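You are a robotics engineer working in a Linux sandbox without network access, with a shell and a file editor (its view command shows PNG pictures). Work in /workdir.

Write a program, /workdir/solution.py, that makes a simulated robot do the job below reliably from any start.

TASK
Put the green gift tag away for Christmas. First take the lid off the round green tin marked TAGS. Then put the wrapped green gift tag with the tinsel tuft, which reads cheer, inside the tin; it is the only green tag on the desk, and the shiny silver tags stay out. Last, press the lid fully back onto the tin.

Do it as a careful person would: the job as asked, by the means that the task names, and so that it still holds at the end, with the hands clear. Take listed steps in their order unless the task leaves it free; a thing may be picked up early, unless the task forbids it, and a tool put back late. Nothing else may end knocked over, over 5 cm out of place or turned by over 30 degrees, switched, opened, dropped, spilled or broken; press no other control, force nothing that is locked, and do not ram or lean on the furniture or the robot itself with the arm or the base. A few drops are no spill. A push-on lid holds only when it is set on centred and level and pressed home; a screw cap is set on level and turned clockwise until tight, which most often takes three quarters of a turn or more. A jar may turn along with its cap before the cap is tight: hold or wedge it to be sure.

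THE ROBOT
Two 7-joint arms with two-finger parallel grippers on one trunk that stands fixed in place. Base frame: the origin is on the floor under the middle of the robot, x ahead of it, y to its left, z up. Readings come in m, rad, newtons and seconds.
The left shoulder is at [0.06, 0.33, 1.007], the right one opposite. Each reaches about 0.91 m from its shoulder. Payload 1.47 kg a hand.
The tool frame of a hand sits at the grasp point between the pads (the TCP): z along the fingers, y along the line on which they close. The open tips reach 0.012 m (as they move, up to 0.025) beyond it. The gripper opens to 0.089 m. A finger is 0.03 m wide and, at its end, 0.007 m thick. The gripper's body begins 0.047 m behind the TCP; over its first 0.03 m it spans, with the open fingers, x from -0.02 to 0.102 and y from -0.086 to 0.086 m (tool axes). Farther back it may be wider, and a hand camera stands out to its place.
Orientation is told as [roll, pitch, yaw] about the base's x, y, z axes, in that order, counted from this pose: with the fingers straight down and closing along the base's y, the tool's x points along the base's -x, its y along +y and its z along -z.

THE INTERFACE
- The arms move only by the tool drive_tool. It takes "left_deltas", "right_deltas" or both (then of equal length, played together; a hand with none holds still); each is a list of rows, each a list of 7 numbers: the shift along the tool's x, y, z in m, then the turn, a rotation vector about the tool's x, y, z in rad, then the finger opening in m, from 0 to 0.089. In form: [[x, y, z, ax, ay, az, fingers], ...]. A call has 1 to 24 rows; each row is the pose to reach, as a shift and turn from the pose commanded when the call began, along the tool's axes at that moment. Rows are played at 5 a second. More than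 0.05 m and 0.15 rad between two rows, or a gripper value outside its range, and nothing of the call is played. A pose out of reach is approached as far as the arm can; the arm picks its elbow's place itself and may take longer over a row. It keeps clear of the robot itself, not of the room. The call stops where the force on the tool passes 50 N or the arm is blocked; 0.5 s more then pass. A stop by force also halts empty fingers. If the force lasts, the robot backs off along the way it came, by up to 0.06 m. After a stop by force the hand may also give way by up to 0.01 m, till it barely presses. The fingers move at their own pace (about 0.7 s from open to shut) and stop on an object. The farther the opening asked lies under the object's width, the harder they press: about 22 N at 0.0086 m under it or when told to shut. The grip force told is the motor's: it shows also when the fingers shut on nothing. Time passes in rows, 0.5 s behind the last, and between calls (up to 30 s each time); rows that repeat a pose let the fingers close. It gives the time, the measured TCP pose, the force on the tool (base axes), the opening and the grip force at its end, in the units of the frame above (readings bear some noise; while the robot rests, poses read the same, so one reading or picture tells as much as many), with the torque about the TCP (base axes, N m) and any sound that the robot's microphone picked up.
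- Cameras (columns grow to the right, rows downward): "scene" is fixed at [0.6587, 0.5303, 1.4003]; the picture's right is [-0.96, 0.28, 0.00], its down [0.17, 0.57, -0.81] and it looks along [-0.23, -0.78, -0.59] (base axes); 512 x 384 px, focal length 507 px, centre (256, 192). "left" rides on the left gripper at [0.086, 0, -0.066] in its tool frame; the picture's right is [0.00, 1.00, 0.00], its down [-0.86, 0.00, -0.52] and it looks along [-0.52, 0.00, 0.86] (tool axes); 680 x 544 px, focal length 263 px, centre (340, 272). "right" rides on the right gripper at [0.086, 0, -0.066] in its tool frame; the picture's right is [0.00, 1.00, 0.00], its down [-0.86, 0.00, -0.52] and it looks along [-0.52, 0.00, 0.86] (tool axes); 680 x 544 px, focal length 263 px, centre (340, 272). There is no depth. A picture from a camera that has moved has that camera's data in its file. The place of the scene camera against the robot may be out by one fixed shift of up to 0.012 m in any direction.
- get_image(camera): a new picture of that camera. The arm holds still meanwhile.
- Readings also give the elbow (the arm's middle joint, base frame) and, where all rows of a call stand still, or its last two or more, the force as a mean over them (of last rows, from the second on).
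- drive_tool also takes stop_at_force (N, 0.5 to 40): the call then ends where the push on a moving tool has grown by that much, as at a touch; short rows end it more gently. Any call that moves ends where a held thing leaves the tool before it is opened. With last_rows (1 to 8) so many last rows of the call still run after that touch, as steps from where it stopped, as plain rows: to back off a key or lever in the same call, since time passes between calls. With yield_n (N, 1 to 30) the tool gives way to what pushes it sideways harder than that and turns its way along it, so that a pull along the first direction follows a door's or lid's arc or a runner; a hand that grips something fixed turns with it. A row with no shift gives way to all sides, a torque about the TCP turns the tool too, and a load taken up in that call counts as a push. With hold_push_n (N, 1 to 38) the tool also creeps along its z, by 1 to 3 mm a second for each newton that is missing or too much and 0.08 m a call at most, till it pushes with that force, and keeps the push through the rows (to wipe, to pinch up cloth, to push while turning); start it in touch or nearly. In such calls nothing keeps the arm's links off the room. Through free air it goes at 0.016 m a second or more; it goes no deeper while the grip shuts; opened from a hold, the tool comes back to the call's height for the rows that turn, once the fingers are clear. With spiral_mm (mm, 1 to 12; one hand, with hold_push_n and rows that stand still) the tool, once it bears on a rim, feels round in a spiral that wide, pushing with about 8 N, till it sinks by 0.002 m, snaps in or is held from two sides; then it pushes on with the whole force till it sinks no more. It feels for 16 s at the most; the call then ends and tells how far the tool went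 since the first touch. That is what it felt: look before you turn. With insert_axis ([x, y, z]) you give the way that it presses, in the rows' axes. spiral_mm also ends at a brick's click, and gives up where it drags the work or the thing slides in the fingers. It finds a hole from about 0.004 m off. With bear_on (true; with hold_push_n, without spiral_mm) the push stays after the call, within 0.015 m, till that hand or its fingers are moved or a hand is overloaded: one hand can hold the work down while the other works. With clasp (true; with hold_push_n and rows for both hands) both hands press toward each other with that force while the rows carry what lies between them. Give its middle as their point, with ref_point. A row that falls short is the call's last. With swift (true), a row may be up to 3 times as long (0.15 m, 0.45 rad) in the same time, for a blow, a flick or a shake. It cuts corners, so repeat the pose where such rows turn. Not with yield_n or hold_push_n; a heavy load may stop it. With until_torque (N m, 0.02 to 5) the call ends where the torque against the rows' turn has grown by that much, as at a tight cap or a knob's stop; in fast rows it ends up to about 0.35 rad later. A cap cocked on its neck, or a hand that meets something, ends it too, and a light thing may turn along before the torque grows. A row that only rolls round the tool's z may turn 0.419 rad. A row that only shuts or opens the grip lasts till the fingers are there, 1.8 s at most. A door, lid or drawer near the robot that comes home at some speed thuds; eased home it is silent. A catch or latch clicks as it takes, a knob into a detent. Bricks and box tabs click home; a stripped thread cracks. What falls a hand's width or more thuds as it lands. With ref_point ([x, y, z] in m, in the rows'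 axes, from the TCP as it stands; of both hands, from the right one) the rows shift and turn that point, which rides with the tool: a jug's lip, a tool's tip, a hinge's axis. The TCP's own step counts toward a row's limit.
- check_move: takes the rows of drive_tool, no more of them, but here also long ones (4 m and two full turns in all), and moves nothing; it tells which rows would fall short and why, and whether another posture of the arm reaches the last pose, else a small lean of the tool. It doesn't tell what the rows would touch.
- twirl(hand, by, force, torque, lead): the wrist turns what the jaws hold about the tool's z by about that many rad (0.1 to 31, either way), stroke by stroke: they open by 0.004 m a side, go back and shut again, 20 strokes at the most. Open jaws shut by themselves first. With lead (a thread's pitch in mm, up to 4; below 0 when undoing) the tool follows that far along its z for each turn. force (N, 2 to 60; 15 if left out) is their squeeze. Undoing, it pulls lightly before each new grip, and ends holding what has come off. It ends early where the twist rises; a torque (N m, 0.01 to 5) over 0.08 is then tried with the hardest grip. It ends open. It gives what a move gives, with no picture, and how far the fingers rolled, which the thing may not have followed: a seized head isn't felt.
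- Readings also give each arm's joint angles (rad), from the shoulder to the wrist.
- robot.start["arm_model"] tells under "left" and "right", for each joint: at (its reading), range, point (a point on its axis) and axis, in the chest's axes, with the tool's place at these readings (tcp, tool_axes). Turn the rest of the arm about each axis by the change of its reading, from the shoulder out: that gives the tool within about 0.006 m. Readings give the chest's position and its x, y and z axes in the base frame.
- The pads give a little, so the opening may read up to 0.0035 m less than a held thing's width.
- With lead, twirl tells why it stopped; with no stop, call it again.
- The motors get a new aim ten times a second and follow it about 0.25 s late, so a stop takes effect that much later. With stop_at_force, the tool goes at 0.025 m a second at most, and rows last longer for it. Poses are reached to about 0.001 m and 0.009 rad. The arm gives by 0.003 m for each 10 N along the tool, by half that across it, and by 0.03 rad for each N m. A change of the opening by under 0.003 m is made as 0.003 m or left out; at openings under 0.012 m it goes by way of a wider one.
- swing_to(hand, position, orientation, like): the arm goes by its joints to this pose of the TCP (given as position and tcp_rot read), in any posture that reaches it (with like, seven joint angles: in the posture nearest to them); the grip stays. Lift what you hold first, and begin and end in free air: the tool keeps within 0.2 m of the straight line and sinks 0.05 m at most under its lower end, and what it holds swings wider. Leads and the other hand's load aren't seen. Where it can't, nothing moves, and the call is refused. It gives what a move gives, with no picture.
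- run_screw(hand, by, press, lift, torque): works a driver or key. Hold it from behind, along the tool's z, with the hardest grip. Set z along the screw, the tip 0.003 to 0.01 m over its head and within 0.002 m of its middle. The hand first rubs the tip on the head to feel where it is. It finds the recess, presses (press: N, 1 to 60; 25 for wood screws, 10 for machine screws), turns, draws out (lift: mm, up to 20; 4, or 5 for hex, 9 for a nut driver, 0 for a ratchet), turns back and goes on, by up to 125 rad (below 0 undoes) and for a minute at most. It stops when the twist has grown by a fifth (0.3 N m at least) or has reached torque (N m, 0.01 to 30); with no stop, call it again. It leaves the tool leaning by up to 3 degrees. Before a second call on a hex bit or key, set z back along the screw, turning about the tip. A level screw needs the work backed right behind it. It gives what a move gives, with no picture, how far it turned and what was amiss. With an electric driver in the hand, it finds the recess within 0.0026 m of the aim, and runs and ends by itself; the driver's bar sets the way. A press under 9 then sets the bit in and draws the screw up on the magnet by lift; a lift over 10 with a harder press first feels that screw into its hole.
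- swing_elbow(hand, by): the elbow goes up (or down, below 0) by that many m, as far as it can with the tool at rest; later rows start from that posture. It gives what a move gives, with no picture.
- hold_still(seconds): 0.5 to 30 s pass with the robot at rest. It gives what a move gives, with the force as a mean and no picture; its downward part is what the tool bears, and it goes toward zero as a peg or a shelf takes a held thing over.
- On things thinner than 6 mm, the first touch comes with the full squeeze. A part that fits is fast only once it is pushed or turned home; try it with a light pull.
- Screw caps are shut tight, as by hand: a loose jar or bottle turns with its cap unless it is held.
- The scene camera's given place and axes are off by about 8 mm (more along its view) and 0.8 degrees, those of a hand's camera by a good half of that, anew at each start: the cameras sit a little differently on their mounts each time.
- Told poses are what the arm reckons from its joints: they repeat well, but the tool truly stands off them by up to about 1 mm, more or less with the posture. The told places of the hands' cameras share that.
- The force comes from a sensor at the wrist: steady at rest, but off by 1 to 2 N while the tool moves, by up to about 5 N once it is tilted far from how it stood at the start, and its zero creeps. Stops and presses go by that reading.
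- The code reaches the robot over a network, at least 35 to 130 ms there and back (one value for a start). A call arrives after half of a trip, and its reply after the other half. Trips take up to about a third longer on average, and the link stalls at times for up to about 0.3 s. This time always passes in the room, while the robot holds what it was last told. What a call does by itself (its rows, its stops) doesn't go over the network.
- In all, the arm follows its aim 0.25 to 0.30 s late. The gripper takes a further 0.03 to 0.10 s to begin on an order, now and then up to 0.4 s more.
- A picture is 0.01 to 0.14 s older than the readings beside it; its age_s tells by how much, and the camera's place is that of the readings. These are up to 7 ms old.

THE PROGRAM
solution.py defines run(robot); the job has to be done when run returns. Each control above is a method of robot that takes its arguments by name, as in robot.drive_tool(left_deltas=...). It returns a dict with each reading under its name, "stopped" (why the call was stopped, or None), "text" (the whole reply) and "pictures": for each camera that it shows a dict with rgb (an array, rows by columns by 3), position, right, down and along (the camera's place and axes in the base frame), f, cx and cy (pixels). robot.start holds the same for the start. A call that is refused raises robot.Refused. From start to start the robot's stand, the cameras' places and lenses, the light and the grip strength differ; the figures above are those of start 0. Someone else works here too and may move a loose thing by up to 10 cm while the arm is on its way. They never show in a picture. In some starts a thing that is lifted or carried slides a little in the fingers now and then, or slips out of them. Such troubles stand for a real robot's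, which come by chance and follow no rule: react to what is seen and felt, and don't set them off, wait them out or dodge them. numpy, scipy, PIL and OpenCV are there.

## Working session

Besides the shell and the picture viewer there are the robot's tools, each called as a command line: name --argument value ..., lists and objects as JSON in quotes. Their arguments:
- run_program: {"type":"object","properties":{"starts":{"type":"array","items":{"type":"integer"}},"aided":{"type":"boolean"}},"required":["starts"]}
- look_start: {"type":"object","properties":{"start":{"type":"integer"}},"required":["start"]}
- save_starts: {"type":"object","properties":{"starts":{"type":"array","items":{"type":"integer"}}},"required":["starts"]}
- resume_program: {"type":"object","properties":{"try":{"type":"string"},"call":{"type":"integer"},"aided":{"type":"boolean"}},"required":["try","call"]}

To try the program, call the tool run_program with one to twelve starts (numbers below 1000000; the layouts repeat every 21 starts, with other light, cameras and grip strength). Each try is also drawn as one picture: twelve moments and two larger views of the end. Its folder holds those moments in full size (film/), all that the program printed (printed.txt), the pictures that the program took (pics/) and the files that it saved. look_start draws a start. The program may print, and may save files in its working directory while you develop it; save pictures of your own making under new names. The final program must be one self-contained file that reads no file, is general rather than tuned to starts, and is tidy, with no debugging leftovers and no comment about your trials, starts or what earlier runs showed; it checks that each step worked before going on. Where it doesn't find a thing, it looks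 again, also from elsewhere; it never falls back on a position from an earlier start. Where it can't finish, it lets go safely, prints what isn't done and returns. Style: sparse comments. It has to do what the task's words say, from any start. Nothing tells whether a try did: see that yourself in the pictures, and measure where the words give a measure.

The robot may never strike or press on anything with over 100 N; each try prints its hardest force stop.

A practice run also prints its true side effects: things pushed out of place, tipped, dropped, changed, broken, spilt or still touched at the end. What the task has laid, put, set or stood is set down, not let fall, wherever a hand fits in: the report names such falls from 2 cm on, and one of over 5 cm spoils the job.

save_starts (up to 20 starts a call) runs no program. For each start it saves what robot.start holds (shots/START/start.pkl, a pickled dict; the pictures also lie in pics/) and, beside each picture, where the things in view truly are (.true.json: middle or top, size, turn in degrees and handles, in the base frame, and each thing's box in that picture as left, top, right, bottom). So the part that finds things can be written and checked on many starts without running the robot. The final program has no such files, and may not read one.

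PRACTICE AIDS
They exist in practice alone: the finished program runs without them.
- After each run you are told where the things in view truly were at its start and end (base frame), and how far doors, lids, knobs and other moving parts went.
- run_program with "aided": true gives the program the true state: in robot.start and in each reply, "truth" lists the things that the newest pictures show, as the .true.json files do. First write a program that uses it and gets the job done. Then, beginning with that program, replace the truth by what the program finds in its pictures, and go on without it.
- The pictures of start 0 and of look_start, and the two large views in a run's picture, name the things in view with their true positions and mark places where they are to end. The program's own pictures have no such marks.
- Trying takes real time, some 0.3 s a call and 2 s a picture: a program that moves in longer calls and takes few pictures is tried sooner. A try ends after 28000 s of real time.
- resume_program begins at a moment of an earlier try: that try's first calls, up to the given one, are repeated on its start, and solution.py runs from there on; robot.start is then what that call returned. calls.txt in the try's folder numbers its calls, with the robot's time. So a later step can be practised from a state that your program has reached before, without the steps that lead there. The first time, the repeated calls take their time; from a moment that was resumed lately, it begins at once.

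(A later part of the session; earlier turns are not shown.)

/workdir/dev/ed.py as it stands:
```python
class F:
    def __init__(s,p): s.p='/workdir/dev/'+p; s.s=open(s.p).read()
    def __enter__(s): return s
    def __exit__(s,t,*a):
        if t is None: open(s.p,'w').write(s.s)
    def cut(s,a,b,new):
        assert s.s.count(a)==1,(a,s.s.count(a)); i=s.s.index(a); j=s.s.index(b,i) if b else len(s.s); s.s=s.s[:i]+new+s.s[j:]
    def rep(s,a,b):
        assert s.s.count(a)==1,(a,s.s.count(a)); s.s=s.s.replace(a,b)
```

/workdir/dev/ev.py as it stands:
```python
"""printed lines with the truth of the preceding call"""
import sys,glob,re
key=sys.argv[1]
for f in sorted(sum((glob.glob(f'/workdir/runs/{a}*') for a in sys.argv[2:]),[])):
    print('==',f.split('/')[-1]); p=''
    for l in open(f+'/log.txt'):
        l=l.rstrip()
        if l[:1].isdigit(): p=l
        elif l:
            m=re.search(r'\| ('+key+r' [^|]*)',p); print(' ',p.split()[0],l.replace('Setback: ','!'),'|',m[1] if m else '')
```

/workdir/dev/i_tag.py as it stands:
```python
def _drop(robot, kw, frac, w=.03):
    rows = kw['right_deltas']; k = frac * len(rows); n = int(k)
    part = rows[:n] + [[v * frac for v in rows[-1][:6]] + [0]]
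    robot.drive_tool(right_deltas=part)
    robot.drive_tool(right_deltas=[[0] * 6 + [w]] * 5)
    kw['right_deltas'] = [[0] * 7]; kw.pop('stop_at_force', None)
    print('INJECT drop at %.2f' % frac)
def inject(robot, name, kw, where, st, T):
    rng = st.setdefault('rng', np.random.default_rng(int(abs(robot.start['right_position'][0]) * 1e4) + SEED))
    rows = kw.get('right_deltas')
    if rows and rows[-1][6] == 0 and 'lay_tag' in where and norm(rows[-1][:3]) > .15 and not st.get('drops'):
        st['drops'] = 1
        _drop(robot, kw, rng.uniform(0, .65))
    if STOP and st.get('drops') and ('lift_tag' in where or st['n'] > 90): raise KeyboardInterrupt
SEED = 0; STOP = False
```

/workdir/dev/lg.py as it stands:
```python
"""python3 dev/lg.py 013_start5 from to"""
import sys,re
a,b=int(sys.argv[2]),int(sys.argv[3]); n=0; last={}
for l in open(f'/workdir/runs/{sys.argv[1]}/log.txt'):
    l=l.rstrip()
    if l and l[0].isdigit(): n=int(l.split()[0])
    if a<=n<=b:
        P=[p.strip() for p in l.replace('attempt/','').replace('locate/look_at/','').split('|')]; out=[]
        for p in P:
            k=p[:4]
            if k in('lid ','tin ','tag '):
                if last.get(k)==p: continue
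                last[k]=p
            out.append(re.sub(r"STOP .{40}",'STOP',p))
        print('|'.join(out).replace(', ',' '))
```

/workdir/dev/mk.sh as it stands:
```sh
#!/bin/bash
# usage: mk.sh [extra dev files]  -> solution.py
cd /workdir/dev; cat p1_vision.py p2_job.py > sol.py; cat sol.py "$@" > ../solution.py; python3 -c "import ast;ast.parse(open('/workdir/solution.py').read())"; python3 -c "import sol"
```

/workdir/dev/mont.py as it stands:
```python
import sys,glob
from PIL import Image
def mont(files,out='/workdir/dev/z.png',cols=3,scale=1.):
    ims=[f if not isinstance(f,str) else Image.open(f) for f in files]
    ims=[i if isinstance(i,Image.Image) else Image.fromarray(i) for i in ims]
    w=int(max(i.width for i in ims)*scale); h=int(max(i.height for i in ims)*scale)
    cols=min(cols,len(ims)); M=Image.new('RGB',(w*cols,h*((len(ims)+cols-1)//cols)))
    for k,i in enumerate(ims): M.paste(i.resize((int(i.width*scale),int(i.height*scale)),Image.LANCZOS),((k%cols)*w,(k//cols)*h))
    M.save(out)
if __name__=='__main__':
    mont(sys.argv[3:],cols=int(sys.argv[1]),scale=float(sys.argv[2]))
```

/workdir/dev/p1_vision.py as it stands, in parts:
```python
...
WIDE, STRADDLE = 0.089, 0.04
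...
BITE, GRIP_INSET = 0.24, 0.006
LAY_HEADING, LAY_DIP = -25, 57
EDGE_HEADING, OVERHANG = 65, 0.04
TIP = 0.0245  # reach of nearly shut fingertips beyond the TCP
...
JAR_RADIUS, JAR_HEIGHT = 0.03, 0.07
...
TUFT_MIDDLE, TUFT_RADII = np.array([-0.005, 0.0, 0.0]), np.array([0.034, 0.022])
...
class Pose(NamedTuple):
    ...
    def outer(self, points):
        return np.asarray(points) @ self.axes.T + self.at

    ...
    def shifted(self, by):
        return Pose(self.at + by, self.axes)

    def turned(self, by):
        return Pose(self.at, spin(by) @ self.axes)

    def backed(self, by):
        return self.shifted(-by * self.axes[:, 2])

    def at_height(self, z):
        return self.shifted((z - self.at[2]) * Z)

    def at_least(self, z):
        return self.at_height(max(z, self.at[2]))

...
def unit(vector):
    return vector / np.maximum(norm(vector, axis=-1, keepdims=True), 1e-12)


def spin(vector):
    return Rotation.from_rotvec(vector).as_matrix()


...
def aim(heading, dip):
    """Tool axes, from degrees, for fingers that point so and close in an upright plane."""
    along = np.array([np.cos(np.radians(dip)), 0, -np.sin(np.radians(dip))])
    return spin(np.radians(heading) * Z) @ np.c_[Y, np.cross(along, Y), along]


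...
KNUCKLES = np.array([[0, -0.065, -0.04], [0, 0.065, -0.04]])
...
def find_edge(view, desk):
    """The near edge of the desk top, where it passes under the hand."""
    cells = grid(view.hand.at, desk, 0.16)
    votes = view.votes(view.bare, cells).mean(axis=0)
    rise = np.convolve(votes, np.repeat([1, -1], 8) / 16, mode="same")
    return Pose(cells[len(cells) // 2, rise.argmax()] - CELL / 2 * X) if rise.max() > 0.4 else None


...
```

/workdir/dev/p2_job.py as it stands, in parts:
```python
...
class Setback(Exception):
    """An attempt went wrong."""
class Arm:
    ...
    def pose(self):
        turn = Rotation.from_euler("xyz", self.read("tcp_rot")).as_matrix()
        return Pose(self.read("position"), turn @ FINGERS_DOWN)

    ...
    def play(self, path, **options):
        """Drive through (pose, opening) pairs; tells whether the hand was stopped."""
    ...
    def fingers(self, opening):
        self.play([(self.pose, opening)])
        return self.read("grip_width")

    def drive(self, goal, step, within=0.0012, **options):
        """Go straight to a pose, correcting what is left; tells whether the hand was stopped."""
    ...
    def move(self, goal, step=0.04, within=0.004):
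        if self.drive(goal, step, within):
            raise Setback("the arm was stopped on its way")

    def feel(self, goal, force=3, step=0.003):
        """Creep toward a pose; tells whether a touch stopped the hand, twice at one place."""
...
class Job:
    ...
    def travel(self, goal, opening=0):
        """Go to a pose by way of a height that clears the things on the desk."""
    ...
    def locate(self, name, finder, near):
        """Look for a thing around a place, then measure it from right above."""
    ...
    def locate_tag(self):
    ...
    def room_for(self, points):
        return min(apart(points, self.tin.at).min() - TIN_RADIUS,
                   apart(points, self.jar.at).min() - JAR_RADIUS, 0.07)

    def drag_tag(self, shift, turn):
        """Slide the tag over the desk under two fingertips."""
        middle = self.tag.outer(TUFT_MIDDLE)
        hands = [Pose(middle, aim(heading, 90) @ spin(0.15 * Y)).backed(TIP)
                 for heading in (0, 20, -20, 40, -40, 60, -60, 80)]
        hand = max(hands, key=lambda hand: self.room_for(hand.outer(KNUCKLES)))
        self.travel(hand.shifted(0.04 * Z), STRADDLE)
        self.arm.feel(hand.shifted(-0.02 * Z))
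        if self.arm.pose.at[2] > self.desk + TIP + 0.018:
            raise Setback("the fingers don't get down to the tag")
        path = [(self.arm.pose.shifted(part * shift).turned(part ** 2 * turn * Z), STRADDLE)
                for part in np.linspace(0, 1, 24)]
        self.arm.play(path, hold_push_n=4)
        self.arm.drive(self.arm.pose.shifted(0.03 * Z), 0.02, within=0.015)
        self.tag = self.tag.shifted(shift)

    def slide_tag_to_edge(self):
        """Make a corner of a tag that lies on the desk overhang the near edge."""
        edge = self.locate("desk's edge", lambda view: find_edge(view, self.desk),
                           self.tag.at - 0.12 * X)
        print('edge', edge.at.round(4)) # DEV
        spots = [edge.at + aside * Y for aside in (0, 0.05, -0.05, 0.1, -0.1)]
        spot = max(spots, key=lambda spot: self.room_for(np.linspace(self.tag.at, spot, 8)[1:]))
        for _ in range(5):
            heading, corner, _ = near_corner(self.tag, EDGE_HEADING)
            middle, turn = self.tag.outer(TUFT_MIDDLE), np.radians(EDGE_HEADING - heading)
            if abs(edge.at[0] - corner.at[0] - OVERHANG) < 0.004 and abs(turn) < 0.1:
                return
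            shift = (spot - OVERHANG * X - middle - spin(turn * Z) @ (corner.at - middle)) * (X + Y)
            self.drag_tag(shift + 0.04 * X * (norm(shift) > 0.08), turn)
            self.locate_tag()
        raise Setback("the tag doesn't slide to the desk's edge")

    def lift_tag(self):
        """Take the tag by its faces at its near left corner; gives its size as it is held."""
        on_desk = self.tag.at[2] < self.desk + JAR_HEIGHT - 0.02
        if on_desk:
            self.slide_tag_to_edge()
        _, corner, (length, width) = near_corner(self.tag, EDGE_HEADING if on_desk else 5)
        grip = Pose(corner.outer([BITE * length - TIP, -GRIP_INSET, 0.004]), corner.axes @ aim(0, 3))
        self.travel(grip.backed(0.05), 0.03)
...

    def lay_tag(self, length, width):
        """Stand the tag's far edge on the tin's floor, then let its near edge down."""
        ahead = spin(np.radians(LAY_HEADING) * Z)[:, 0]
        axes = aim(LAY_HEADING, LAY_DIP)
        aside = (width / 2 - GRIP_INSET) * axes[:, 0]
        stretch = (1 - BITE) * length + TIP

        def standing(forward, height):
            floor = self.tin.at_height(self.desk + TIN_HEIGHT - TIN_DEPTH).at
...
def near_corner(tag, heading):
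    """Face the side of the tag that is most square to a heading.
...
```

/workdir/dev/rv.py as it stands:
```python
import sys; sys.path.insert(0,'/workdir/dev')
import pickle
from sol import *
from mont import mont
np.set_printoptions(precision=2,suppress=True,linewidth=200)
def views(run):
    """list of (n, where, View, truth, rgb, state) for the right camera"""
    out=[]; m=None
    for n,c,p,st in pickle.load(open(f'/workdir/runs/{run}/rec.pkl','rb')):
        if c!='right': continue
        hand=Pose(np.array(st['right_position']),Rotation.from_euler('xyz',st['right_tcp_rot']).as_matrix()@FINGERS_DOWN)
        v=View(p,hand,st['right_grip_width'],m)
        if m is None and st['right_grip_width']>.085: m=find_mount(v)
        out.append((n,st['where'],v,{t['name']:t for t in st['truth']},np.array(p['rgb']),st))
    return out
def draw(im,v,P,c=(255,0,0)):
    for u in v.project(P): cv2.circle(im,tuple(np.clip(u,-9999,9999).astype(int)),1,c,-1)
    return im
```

run_program --starts '[0,1]' --aided true

```text
start 0: the program ran to its end; ended at 225 s after 91 calls; force stops 0; side effects: none; picture: runs/022_start0/film.png
truly, at the start (base frame, m): tag tin middle [0.62, -0.15, 0.801], turned -90.0 degrees; gift tag middle [0.6, 0.09, 0.833], turned -90.0 degrees; jar lid middle [0.6, 0.09, 0.822], turned -90.0 degrees; pearl beads jar middle [0.6, 0.09, 0.792], turned -90.0 degrees; lid middle [0.62, -0.15, 0.847], turned -90.0 degrees
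truly, at the end (base frame, m): tag tin middle [0.62, -0.15, 0.801], turned -90.0 degrees; gift tag middle [0.6, 0.09, 0.833], turned -90.0 degrees; lid middle [0.62, -0.15, 0.847], turned -90.0 degrees; jar lid middle [0.6, 0.09, 0.822], turned -90.0 degrees; pearl beads jar middle [0.6, 0.09, 0.792], turned -90.0 degrees; cover of the winter card middle [0.847, -0.07, 0.763], turned to -0.0 degrees (shut 0.0, open 170.0); winter card middle [0.847, -0.07, 0.762], turned -90.0 degrees; craft mat middle [0.9, -0.05, 0.76], turned -90.0 degrees; gift tag middle [0.896, 0.085, 0.771], turned -76.0 degrees; paper sheet middle [0.781, 0.205, 0.761], its own corners [[0.76, 0.332, 0.759], [0.657, 0.238, 0.759], [0.802, 0.078, 0.762], [0.905, 0.172, 0.762]], 100% lying open; paper sheet middle [0.784, 0.21, 0.761], its own corners [[0.76, 0.336, 0.759], [0.659, 0.24, 0.759], [0.807, 0.083, 0.762], [0.909, 0.179, 0.762]], 100% lying open; gift tag middle [0.972, 0.015, 0.768], turned -70.0 degrees; gift tag middle [0.989, -0.024, 0.773], turned -67.0 degrees; gift tag middle [0.993, -0.096, 0.771], turned -106.0 degrees
truly, parts that move: cover of the winter card turns from 0 (shut) to 170 (open) degrees: -0 at the start, -0 to -0 on the way, -0 at the end

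start 1: the program ran to its end; ended at 214 s after 93 calls; force stops 0; side effects: none; picture: runs/022_start1/film.png
truly, at the start (base frame, m): tag tin middle [0.57, -0.05, 0.801], turned -90.0 degrees; gift tag middle [0.55, 0.19, 0.833], turned -90.0 degrees; lid middle [0.57, -0.05, 0.847], turned -90.0 degrees; jar lid middle [0.55, 0.19, 0.822], turned -90.0 degrees; pearl beads jar middle [0.55, 0.19, 0.792], turned -90.0 degrees
truly, at the end (base frame, m): tag tin middle [0.57, -0.05, 0.801], turned -90.0 degrees; gift tag middle [0.55, 0.19, 0.833], turned -90.0 degrees; lid middle [0.57, -0.05, 0.847], turned -90.0 degrees; pearl beads jar middle [0.55, 0.19, 0.792], turned -90.0 degrees; cover of the winter card middle [0.798, 0.03, 0.763], turned to -0.0 degrees (shut 0.0, open 170.0); winter card middle [0.798, 0.03, 0.762], turned -90.0 degrees; craft mat middle [0.85, 0.05, 0.76], turned -90.0 degrees; gift tag middle [0.846, 0.185, 0.771], turned -76.0 degrees; paper sheet middle [0.731, 0.305, 0.761], its own corners [[0.71, 0.432, 0.759], [0.607, 0.338, 0.759], [0.752, 0.178, 0.762], [0.855, 0.272, 0.762]], 100% lying open; paper sheet middle [0.734, 0.31, 0.761], its own corners [[0.71, 0.436, 0.759], [0.609, 0.34, 0.759], [0.757, 0.183, 0.762], [0.859, 0.279, 0.762]], 100% lying open; gift tag middle [0.922, 0.115, 0.768], turned -70.0 degrees; gift tag middle [0.939, 0.076, 0.773], turned -67.0 degrees; gift tag middle [0.943, 0.004, 0.771], turned -106.0 degrees
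truly, parts that move: cover of the winter card turns from 0 (shut) to 170 (open) degrees: -0 at the start, -0 to -0 on the way, -0 at the end
```

```bash
cd /workdir/runs; grep -h '^reach' 022*/log.txt | sed 's/  */ /g'
```

```text
reach 25 0.345 0.0 50 [ 0.2 -0.2 0.5 3.1 -0.2 -0.9 -1.4] [-0. 1.3 0.8 2.7 -0.1 -1.5 -2.5] [-1.4 -1. 1.6 1.8 0.7 0.9 -1.1]
reach 25 0.345 0.0 65 [ 1.7 -0.6 -1.3 3.1 -0.4 -0.6 -2. ] [ 2.8 -1.2 -2.4 2.8 -0.4 -1.1 -2.6] [ 1.5 0.4 -1.1 1.9 -0.2 0.7 -0.6]
reach 25 0.345 0.1 50 [ 1.2 -0.2 -0.2 2.6 -2.8 0.4 1.2] [ 1.2 0.4 -0.2 2.5 -2.9 0.9 1.6] [ 0.9 0.2 -0.4 1.9 -0.5 0.8 -0.3]
reach 25 0.345 0.1 65 [ 0.3 0.1 0.4 2.8 -0.4 -0.9 -1.5] [ 0.5 0.9 0.4 2.5 -0.2 -1.3 -2. ] [ 1.6 0.5 -1.2 1.9 0. 0.7 -0.7]
reach 25 0.345 0.2 50 [ 2.4 0.7 -1.4 2.6 -0.2 -0.7 -0.7] [ 1.9 1.2 -0.8 2.2 0.2 -0.9 -0.7] [ 1.6 0.6 -1.3 1.9 0.2 0.7 -0.8]
reach 25 0.345 0.2 65 [ 1.8 0.4 -0.9 2.5 -0.4 -0.9 -1.1] [ 1.6 1.1 -0.6 2.2 -0.1 -1.2 -1. ] [ 1.6 0.6 -1.4 1.9 0.2 0.7 -0.8]
reach 35 0.345 0.0 50 [ 0.5 -0.5 0.2 3.1 -0.5 -0.5 -1.2] [ 0.5 0.8 0.4 2.8 0. -1.3 -1.9] [-1.5 -0.7 1.7 1.9 0.4 0.7 -0.9]
reach 35 0.345 0.0 65 [ 1.5 -0.7 -0.9 3.1 -0.1 -0.3 -2.1] [ 2.8 -1. -2.3 2.8 -0.1 -1. -2.6] [-1.5 -0.7 1.7 1.9 0.4 0.7 -0.9]
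reach 35 0.345 0.1 50 [ 1.2 -0.2 -0.2 2.5 -2.5 0.1 0.9] [ 1.3 0.4 -0.2 2.4 -3. 0.6 1.6] [ 1. 0.2 -0.5 1.9 -0.5 0.8 -0.3]
reach 35 0.345 0.1 65 [ 1.3 -0.1 -0.5 2.8 -0.6 -0.5 -1.3] [ 1.2 0.8 -0.3 2.5 -0.3 -1.1 -1.3] [ 1.5 0.4 -1.1 1.9 -0.1 0.7 -0.6]
reach 35 0.345 0.2 50 [ 2.4 0.8 -1.6 2.4 -1. -0.6 0. ] [ 2. 1.2 -1. 2.2 -0.2 -0.8 -0.4] [ 1.5 0.4 -1.1 1.9 -0.1 0.7 -0.6]
reach 35 0.345 0.2 65 [ 1.4 0.1 -0.4 2.5 -0.4 -0.5 -1.3] [ 1.3 0.8 -0.3 2.2 -0.2 -0.9 -1.3] [ 1.7 0.8 -1.5 1.9 0.5 0.8 -1. ]
reach 25 0.295 0.0 50 [ 1.3 -0.8 -0.6 3. -2.5 0.4 0.6] [ 1.9 0.4 -0.8 2.8 -2.9 1. 1.8] [ 1.4 0.3 -0.8 1.8 -0.4 0.9 -0.2]
reach 25 0.295 0.0 65 [ 0.6 -0.2 -0.2 3.2 -0.8 -0.9 -1.4] [ 0.3 1. 0.3 2.8 -0.4 -1.5 -2.1] [-1.3 -0.9 1.7 1.8 0.5 0.9 -0.8]
reach 25 0.295 0.1 50 [ 1.2 -0.3 -0.1 2.7 -2.5 0.4 1.1] [ 1.2 0.4 -0.1 2.6 -2.8 0.9 1.5] [ 0.9 0.3 -0.2 1.8 -0.6 1. -0.1]
reach 25 0.295 0.1 65 [-0.5 -0.2 1.4 2.9 -0.4 -1. -1.2] [-1.4 -1.1 2.5 2.5 -0.1 -1.5 -1. ] [-1.3 -0.7 1.8 1.8 0.3 0.9 -0.7]
reach 25 0.295 0.2 50 [ 2.1 -0. -0.9 2.4 -2.3 0.5 1. ] [ 1.9 0.7 -0.6 2.2 -2.7 0.6 1.8] [ 1.6 0.4 -1. 1.8 -0.2 0.9 -0.3]
reach 25 0.295 0.2 65 [ 1.7 -0. -0.5 2.3 -3.1 0.3 1.5] [ 3.1 -1.2 -2. 2.3 -3.1 0.8 0.4] [ 2.8 -0.8 -1.7 1.7 -1.4 1.5 0.2]
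reach 35 0.295 0.0 50 [ 0.4 -0.7 0.3 3.2 -0.7 -0.4 -0.9] a place is out of reach [ 0.3 -0.7 0.4 3.2 -0.7 -0.5 -0.8] [ 0.27 -0.03 0.94]
reach 35 0.295 0.0 65 [ 1.1 -0.6 -0.6 3.2 -0.6 -0.3 -1.5] [ 1.2 0.8 -0.4 2.8 -0.4 -1.4 -1.4] [-1.3 -1. 1.6 1.8 0.7 1. -0.9]
reach 35 0.295 0.1 50 [ 1.1 -0.3 -0.1 2.6 -2.2 0.2 0.7] [ 1.3 0.3 -0.1 2.5 -2.8 0.6 1.5] [ 1. 0.3 -0.3 1.8 -0.5 0.9 -0.1]
reach 35 0.295 0.1 65 [ 0.4 -0.2 0.4 2.9 -0.6 -0.6 -1.1] [ 0.5 0.8 0.5 2.6 0. -1.1 -2. ] [-1.3 -0.9 1.7 1.8 0.5 0.9 -0.8]
reach 35 0.295 0.2 50 [ 2. -0. -0.9 2.3 -2. 0.3 0.6] [ 1.7 0.6 -0.5 2.1 -2.7 0.4 1.6] [ 1. 1.2 -1.7 0.6 -2.1 -1.5 2.4]
reach 35 0.295 0.2 65 [ 2.3 0.1 -1.1 2.6 -0.1 -0.5 -1.4] [ 1.7 0.9 -0.7 2.3 -0.2 -1. -0.9] [ 1.8 0.7 -1.3 1.8 0.2 0.8 -0.6]
```

```bash
cd /workdir/dev && python3 - <<'E'
from ed import F
with F('p1_vision.py') as f:
    f.rep('EDGE_HEADING, OVERHANG = 65, 0.04','EDGE_HEADING, EDGE_DIP, EDGE_Y, OVERHANG = 50, 25, 0.1, 0.038')
with F('p2_job.py') as f:
    f.cut('    def drag_tag(','    def lay_tag(','''    def drag_tag(self, shift, turn):
        """Slide the tag over the desk under two fingertips."""
        hands = [Pose(self.tag.outer(TUFT_MIDDLE), aim(heading, 90)).backed(TIP)
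                 for heading in (0, -20, 20, -40, 40, -60, 60, 80)]
        hand = max(hands, key=lambda hand: self.room_for(hand.outer(KNUCKLES)))
        self.travel(hand.backed(0.04), STRADDLE)
        self.arm.feel(hand.at_height(self.desk + TIP - 0.005))
        if self.arm.pose.at[2] > self.desk + TIP + 0.018:
            raise Setback("the fingers don't get down to the tag")
        path = [(self.arm.pose.shifted(part * shift).turned(part ** 2 * turn * Z), STRADDLE)
                for part in np.linspace(-0.2, 1, 24).clip(0)]
        self.arm.play(path, hold_push_n=5)
        self.arm.drive(self.arm.pose.backed(0.03), 0.02, within=0.015)
        self.tag = self.tag.shifted(shift)

    def slide_tag_to_edge(self):
        """Make a corner of a tag that lies on the desk overhang the near edge."""
        edge = self.locate("desk's edge", lambda view: find_edge(view, self.desk),
                           np.array([self.tin.at[0] - 0.2, EDGE_Y, self.desk]))
        print('edge', edge.at.round(4)) # DEV
        spots = [edge.at + aside * Y for aside in (0, -0.05, 0.05, -0.1, 0.1)]
        for _ in range(10):
            heading, corner, _ = near_corner(self.tag, EDGE_HEADING)
            middle, turn = self.tag.outer(TUFT_MIDDLE), np.radians(EDGE_HEADING - heading)
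            if abs(edge.at[0] - corner.at[0] - OVERHANG) < 0.004 and abs(turn) < 0.17:
                return
            spot = max(spots, key=lambda spot: self.room_for(np.linspace(middle, spot, 8)[1:]))
            shift = (spot - OVERHANG * X - middle - spin(turn * Z) @ (corner.at - middle)) * (X + Y)
            self.drag_tag(unit(shift) * min(norm(shift), 0.1), turn)
            self.locate_tag()
        raise Setback("the tag doesn't slide to the desk's edge")

    def lift_tag(self):
        """Take the tag by its faces at its near left corner; gives its size as it is held."""
        heading, dip = 5, 3
        if self.tag.at[2] < self.desk + JAR_HEIGHT - 0.02:
            self.slide_tag_to_edge()
            heading, dip = EDGE_HEADING, EDGE_DIP
        _, corner, (length, width) = near_corner(self.tag, heading)
        grip = Pose(corner.outer([0, -GRIP_INSET, 0.004]), corner.axes @ aim(0, dip))
        grip = grip.backed(TIP - BITE * length)
        self.travel(grip.shifted(-0.045 * corner.axes[:, 0]), 0.034)
        if self.arm.feel(grip, step=0.005):
            raise Setback("the fingers don't get round the tag")
        self.parking = grip
        self.arm.fingers(0.016)
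        self.arm.move(grip.shifted(length * np.sin(np.radians(dip - 3)) * Z), 0.01)
        self.arm.fingers(0)
        self.arm.move(self.arm.pose.shifted(0.05 * Z).at_least(self.desk + 0.12), 0.01)
        return length, width

''')
E
./mk.sh wrap.py i_tag.py
```

```text
(no output)
```

run_program --starts '[0,1,3,4,7,8]' --aided true

```text
start 0: the program ran to its end; ended at 214 s after 143 calls; force stops 0; side effects: tag tin was pushed out of place; picture: runs/023_start0/film.png
truly, at the start (base frame, m): tag tin middle [0.62, -0.15, 0.801], turned -90.0 degrees; gift tag middle [0.6, 0.09, 0.833], turned -90.0 degrees; jar lid middle [0.6, 0.09, 0.822], turned -90.0 degrees; pearl beads jar middle [0.6, 0.09, 0.792], turned -90.0 degrees; lid middle [0.62, -0.15, 0.847], turned -90.0 degrees
truly, at the end (base frame, m): tag tin middle [0.682, -0.248, 0.801], turned -107.0 degrees; gift tag middle [0.711, -0.262, 0.768], turned 154.0 degrees; lid middle [0.682, -0.248, 0.848], turned -95.0 degrees
truly, parts that move: cover of the winter card turns from 0 (shut) to 170 (open) degrees: -0 at the start, -0 to -0 on the way, -0 at the end
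Done.

start 1: the program ran to its end; ended at 469 s after 347 calls; force stops 0; side effects: tag tin was pushed out of place; picture: runs/023_start1/film.png
truly, at the start (base frame, m): tag tin middle [0.57, -0.05, 0.801], turned -90.0 degrees; gift tag middle [0.55, 0.19, 0.833], turned -90.0 degrees; lid middle [0.57, -0.05, 0.847], turned -90.0 degrees; jar lid middle [0.55, 0.19, 0.822], turned -90.0 degrees; pearl beads jar middle [0.55, 0.19, 0.792], turned -90.0 degrees
truly, at the end (base frame, m): tag tin middle [0.684, -0.285, 0.801], turned -170.0 degrees; gift tag middle [0.358, 0.121, 0.764], turned -90.0 degrees; lid middle [0.498, -0.351, 0.776], turned -100.0 degrees; jar lid middle [0.55, 0.19, 0.822], turned -90.0 degrees; pearl beads jar middle [0.55, 0.19, 0.792], turned -90.0 degrees
truly, parts that move: cover of the winter card turns from 0 (shut) to 170 (open) degrees: -0 at the start, -0 to -0 on the way, -0 at the end; press crank turns from 0 (shut) to 1800 (open) degrees: 0 at the start, 0 to 0 on the way, 0 at the end; press cover plate turns from 0 (shut) to 108 (open) degrees: 0 at the start, 0 to 0 on the way, 0 at the end; press bed slides from 0 (shut) to 250 (open) mm: 0 at the start, 0 to 0 on the way, 0 at the end
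Not done: put the green tag into the tin, press the lid back on.

start 3: the program ran to its end; ended at 382 s after 209 calls; force stops 0; side effects: tag cheer was dropped, not set down; gift tag was let fall 8 cm into its place; picture: runs/023_start3/film.png
truly, at the start (base frame, m): tag tin middle [0.62, -0.15, 0.801], turned -90.0 degrees; gift tag middle [0.6, 0.09, 0.833], turned -90.0 degrees; lid middle [0.62, -0.15, 0.847], turned -90.0 degrees; pearl beads jar middle [0.6, 0.09, 0.792], turned -90.0 degrees
truly, at the end (base frame, m): tag tin middle [0.62, -0.15, 0.801], turned -90.0 degrees; gift tag middle [0.597, 0.025, 0.795], turned -119.0 degrees; lid middle [0.581, -0.4, 0.776], turned -90.0 degrees
truly, parts that move: cover of the winter card turns from 0 (shut) to 170 (open) degrees: -0 at the start, -0 to -0 on the way, -0 at the end
Not done: put the green tag into the tin, press the lid back on.

start 4: the program ran to its end; ended at 388 s after 261 calls; force stops 0; side effects: tag tin was pushed out of place; picture: runs/023_start4/film.png
truly, at the start (base frame, m): tag tin middle [0.57, -0.05, 0.801], turned -90.0 degrees; gift tag middle [0.55, 0.19, 0.833], turned -90.0 degrees; pearl beads jar middle [0.55, 0.19, 0.792], turned -90.0 degrees; lid middle [0.57, -0.05, 0.847], turned -90.0 degrees; paper sheet middle [0.731, 0.305, 0.761], its own corners [[0.71, 0.432, 0.759], [0.607, 0.338, 0.759], [0.752, 0.178, 0.762], [0.855, 0.272, 0.762]], 100% lying open; paper sheet middle [0.734, 0.31, 0.761], its own corners [[0.71, 0.436, 0.759], [0.609, 0.34, 0.759], [0.757, 0.183, 0.762], [0.859, 0.279, 0.762]], 100% lying open
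truly, at the end (base frame, m): tag tin middle [0.61, -0.182, 0.801], turned -117.0 degrees; gift tag middle [0.373, 0.118, 0.764], turned 76.0 degrees; jar lid middle [0.55, 0.19, 0.822], turned -90.0 degrees; lid middle [0.503, -0.349, 0.776], turned -97.0 degrees; pearl beads jar middle [0.55, 0.19, 0.792], turned -90.0 degrees
truly, parts that move: cover of the winter card turns from 0 (shut) to 170 (open) degrees: -0 at the start, -0 to -0 on the way, -0 at the end
Not done: put the green tag into the tin, press the lid back on.

start 7: the program ran to its end; ended at 1519 s after 892 calls; force stops 0; side effects: none; picture: runs/023_start7/film.png
truly, at the start (base frame, m): tag tin middle [0.57, -0.05, 0.801], turned -90.0 degrees; gift tag middle [0.55, 0.19, 0.833], turned -90.0 degrees; lid middle [0.57, -0.05, 0.847], turned -90.0 degrees; pearl beads jar middle [0.55, 0.19, 0.792], turned -90.0 degrees
truly, at the end (base frame, m): tag tin middle [0.568, -0.052, 0.801], turned -89.0 degrees; gift tag middle [0.366, 0.071, 0.764], turned -120.0 degrees; lid middle [0.529, -0.301, 0.776], turned -90.0 degrees; jar lid middle [0.55, 0.19, 0.822], turned -90.0 degrees; pearl beads jar middle [0.55, 0.19, 0.792], turned -90.0 degrees
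truly, parts that move: cover of the winter card turns from 0 (shut) to 170 (open) degrees: -0 at the start, -0 to -0 on the way, -0 at the end
Not done: put the green tag into the tin, press the lid back on.

start 8: the program ran to its end; ended at 426 s after 250 calls; force stops 0; side effects: tag cheer was dropped, not set down; gift tag was let fall 10 cm into its place; picture: runs/023_start8/film.png
truly, at the start (base frame, m): tag tin middle [0.62, -0.1, 0.801], turned -90.0 degrees; gift tag middle [0.6, 0.14, 0.833], turned -90.0 degrees; lid middle [0.62, -0.1, 0.847], turned -90.0 degrees; pearl beads jar middle [0.6, 0.14, 0.792], turned -90.0 degrees
truly, at the end (base frame, m): tag tin middle [0.62, -0.101, 0.801], turned -90.0 degrees; gift tag middle [0.677, 0.102, 0.764], turned -127.0 degrees
truly, parts that move: cover of the winter card turns from 0 (shut) to 170 (open) degrees: -0 at the start, -0 to -0 on the way, -0 at the end
Not done: put the green tag into the tin, press the lid back on.
```

```bash
cd /workdir/dev && python3 ev.py tag 023 | sed 's/tag \[.*\] -\?1.0//' | cut -c1-130 | awk '/^==/{n=0} {if(n++<18)print}'
```

```text
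== 023_start0
  33  yaw 0 | tag 600 90 833 y-90 t0
  39 INJECT drop at 0.30 | tag 600 90 885 y-90 t3
  40 !the fingers are empty. | tag 549 37 764 y-134 t0
  56  yaw -44 | tag 549 37 764 y-134 t0
  60 edge [0.3905 0.0793 0.7584] | tag 549 37 764 y-134 t0
  75  yaw -36 | tag 417 -51 764 y-127 t0
  141 Done. | tag 711 -262 768 y154 t0
== 023_start1
  33  yaw -0 | tag 550 190 833 y-90 t0
  39 INJECT drop at 0.20 | tag 550 190 887 y-90 t3
  40 !the fingers are empty. | tag 506 134 764 y-131 t0
  58  yaw -41 | tag 506 134 764 y-131 t0
  62 edge [0.3376 0.0784 0.758 ] | tag 506 134 764 y-131 t0
  77  yaw -40 | tag 469 92 764 y-130 t0
  88  yaw -41 | tag 389 78 764 y-131 t0
  99  yaw -41 | tag 367 74 764 y-131 t0
  113 !the tag doesn't come down on the tin's floor. | tag 699 -152 884 y-147 t56
  160 !the open tin is not in sight. | tag 358 121 764 y-90 t0
  197 !the open tin is not in sight. | tag 358 121 764 y-90 t0
  238 !the open tin is not in sight. | tag 358 121 764 y-90 t0
  274 !the open tin is not in sight. | tag 358 121 764 y-90 t0
  305 !the open tin is not in sight. | tag 358 121 764 y-90 t0
  343 !the open tin is not in sight. | tag 358 121 764 y-90 t0
  345 Not done: put the green tag into the tin, press the lid back on. | tag 358 121 764 y-90 t0
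== 023_start3
  33  yaw -0 | tag 600 90 833 y-90 t0
  39 INJECT drop at 0.11 | tag 599 90 885 y-90 t3
  40 !the fingers are empty. | tag 597 25 795 y-119 t54
  65 !the green tag is not in sight. | tag 597 25 795 y-119 t54
  88 !the green tag is not in sight. | tag 597 25 795 y-119 t54
  109 !the green tag is not in sight. | tag 597 25 795 y-119 t54
  132 !the green tag is not in sight. | tag 597 25 795 y-119 t54
  155 !the green tag is not in sight. | tag 597 25 795 y-119 t54
  177 !the green tag is not in sight. | tag 597 25 795 y-119 t54
  203 !the green tag is not in sight. | tag 597 25 795 y-119 t54
  207 Not done: put the green tag into the tin, press the lid back on. | tag 597 25 795 y-119 t54
== 023_start4
  35  yaw -0 | tag 550 190 833 y-90 t0
  41 INJECT drop at 0.09 | tag 550 189 884 y-90 t3
  42 !the fingers are empty. | tag 541 93 764 y86 t180
  60  yaw -5 | tag 541 93 764 y86 t180
  64 edge [0.3377 0.079  0.7576] | tag 541 93 764 y86 t180
  75  yaw -40 | tag 453 104 764 y50 t180
  86  yaw -40 | tag 371 79 764 y50 t180
  96 !the tin is no longer where it was. | tag 605 -39 880 y24 t118
  128 !the open tin is not in sight. | tag 373 118 764 y76 t180
  154 !the open tin is not in sight. | tag 373 118 764 y76 t180
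  180 !the open tin is not in sight. | tag 373 118 764 y76 t180
  207 !the open tin is not in sight. | tag 373 118 764 y76 t180
  228 !the open tin is not in sight. | tag 373 118 764 y76 t180
  254 !the open tin is not in sight. | tag 373 118 764 y76 t180
  259 Not done: put the green tag into the tin, press the lid back on. | tag 373 118 764 y76 t180
== 023_start7
  33  yaw 0 | tag 550 190 833 y-90 t0
  39 INJECT drop at 0.05 | tag 549 190 884 y-90 t3
  40 !the fingers are empty. | tag 575 120 764 y-86 t0
  58  yaw 5 | tag 575 120 764 y-86 t0
  62 edge [0.339  0.078  0.7578] | tag 575 120 764 y-86 t0
  73  yaw 2 | tag 511 83 764 y-88 t0
  84  yaw -7 | tag 445 119 764 y-97 t0
  95  yaw -19 | tag 377 67 764 y-109 t0
  106  yaw -21 | tag 368 68 764 y-111 t0
  117  yaw -21 | tag 367 70 764 y-111 t0
  128  yaw -22 | tag 367 71 764 y-112 t0
  139  yaw -22 | tag 367 70 764 y-112 t0
  150  yaw -22 | tag 367 70 764 y-112 t0
  161  yaw -22 | tag 367 71 764 y-112 t0
  172  yaw -22 | tag 366 72 764 y-112 t0
  172 !the tag doesn't slide to the desk's edge. | tag 366 72 764 y-112 t0
  182  yaw -23 | tag 366 72 764 y-112 t0
== 023_start8
  33  yaw -0 | tag 600 140 833 y-90 t0
  39 INJECT drop at 0.29 | tag 600 140 886 y-90 t3
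  40 !the fingers are empty. | tag 677 102 764 y-127 t0
  66 !the green tag is not in sight. | tag 677 102 764 y-127 t0
  92 !the green tag is not in sight. | tag 677 102 764 y-127 t0
  124 !the green tag is not in sight. | tag 677 102 764 y-127 t0
  149 !the green tag is not in sight. | tag 677 102 764 y-127 t0
  181 !the green tag is not in sight. | tag 677 102 764 y-127 t0
  213 !the green tag is not in sight. | tag 677 102 764 y-127 t0
  245 !the green tag is not in sight. | tag 677 102 764 y-127 t0
  248 Not done: put the green tag into the tin, press the lid back on. | tag 677 102 764 y-127 t0
```

```bash
cd /workdir/dev && cat > t.py <<'E'
from rv import *
ims=[]
for run,lo,key,k in (('023_start4',100,'locate_tin',3),('023_start8',41,'locate_tag',3),('023_start3',41,'locate_tag',3)):
    V=[v for v in views(run) if v[0]>lo and key in v[1]][:k]
    for n,w,v,T,rgb,st in V:
        print(run,n,v.hand.at.round(2)); ims.append(rgb)
mont(ims,cols=3,scale=.8)
E
python3 t.py; python3 lg.py 023_start4 88 104 | cut -c1-200 | sed 's/store_tag\///'
```

```text
023_start4 118 [ 0.53 -0.25  1.01]
023_start4 139 [ 0.53 -0.25  1.01]
023_start4 165 [ 0.53 -0.25  1.01]
023_start8 51 [0.52 0.12 0.94]
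023_start8 56 [ 0.56 -0.06  1.  ]
023_start8 58 [0.47 0.16 1.04]
023_start3 53 [0.54 0.07 0.95]
023_start3 55 [0.52 0.29 0.98]
023_start3 57 [ 0.55 -0.11  1.  ]
88 139s lift_tag/travel/move|274.4 40.0 947.4|65 -0 -40|w33.8 F[0.1 -0.9 0.3]|q 1.0 -0.4 0.0 2.7 -2.6 0.4 1.2|lid 531 -302 776 y-92 t0|tin 570 -50 801 y-90 t0|tag 371 79 764 y50 t180
89 141s lift_tag/travel/move|274.1 39.7 776.5|65 0 -40|w33.8 F[0.2 -0.8 0.6]|q 1.1 0.2 0.1 2.8 -2.8 1.0 1.5
90 144s lift_tag/feel|303.0 74.0 775.5|65 0 -40|w33.8 F[0.0 -0.8 0.3]|q 1.1 0.3 0.0 2.6 -2.9 0.9 1.5
91 145s lift_tag/fingers|303.0 74.0 775.6|65 0 -40|w15.8 F[-0.1 -0.8 0.2]|q 1.1 0.3 0.0 2.6 -2.9 0.9 1.5
92 146s lift_tag/move|303.7 72.9 807.0|65 0 -40|w15.8 F[0.1 -0.9 0.1]|q 1.1 0.2 0.0 2.7 -2.9 0.8 1.5|tag 372 80 772 y51 t156
93 148s lift_tag/fingers|303.8 73.0 807.0|65 0 -40|w1.4 F[0.1 -0.8 0.2]|q 1.1 0.2 0.0 2.7 -2.9 0.8 1.5|tag 374 82 777 y51 t154
94 150s lift_tag/move|303.5 73.4 877.9|65 -0 -40|w1.4 F[0.1 -0.9 0.2]|q 1.1 -0.1 0.0 2.7 -2.8 0.6 1.4|tag 374 87 847 y55 t155
95 153s lay_tag/move|582.6 -5.0 949.6|33 0 -115|w2.2 F[-0.8 1.3 0.5]|q 0.8 0.3 -0.1 1.8 -0.6 0.9 -0.1|lid 503 -349 776 y-97 t0|tin 610 -182 801 y-117 t0|tag 605 -39 880 y24 t118
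96 153s lay_tag/view right|582.6 -5.0 949.6|33 0 -115|w2.2 F[-0.8 1.3 0.5]|q 0.8 0.3 -0.1 1.8 -0.6 0.9 -0.1
Setback: the tin is no longer where it was.
97 157s let_go/put_down/travel/move|303.7 74.1 946.5|65 -0 -40|w1.4 F[0.2 -0.7 0.2]|q 1.1 -0.2 -0.1 2.6 -2.7 0.4 1.2|tag 366 112 909 y81 t154
98 159s let_go/put_down/travel/move|304.3 74.2 801.9|66 -0 -41|w2.5 F[-0.6 -1.4 1.9]|q 1.1 0.2 -0.0 2.6 -2.8 0.9 1.5|tag 369 115 773 y79 t164
99 162s let_go/put_down/feel|304.0 74.0 777.4|65 -0 -40|w4.0 F[0.0 -0.4 3.0] STOP|q 1.2 0.3 -0.1 2.6 -2.9 0.9 1.5|tag 372 118 764 y78 t180
100 164s let_go/put_down/feel|303.1 73.7 767.5|65 0 -40|w5.0 F[-0.4 -1.3 3.8] STOP|q 1.2 0.3 -0.0 2.6 -2.9 1.0 1.5|tag 371 117 767 y78 t167
101 165s let_go/put_down/feel|303.0 74.0 767.2|65 0 -40|w4.7 F[-0.5 -1.7 3.6] STOP|q 1.2 0.4 -0.0 2.6 -2.9 1.0 1.5|tag 372 117 767 y77 t166
102 166s let_go/put_down/fingers|303.2 74.0 766.4|65 -0 -40|w40.0 F[0.0 -1.0 0.3]|q 1.2 0.4 -0.0 2.6 -2.9 1.0 1.5|tag 373 118 764 y76 t180
103 168s let_go/put_down/move|279.7 46.5 783.3|65 -0 -40|w40.0 F[0.0 -0.7 0.3]|q 1.2 0.2 -0.0 2.8 -2.8 1.0 1.5
104 169s locate_lid/travel/move|280.5 46.5 948.3|65 0 -40|w40.0 F[0.0 -0.8 0.3]|q 1.1 -0.4 -0.0 2.7 -2.6 0.4 1.2
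```

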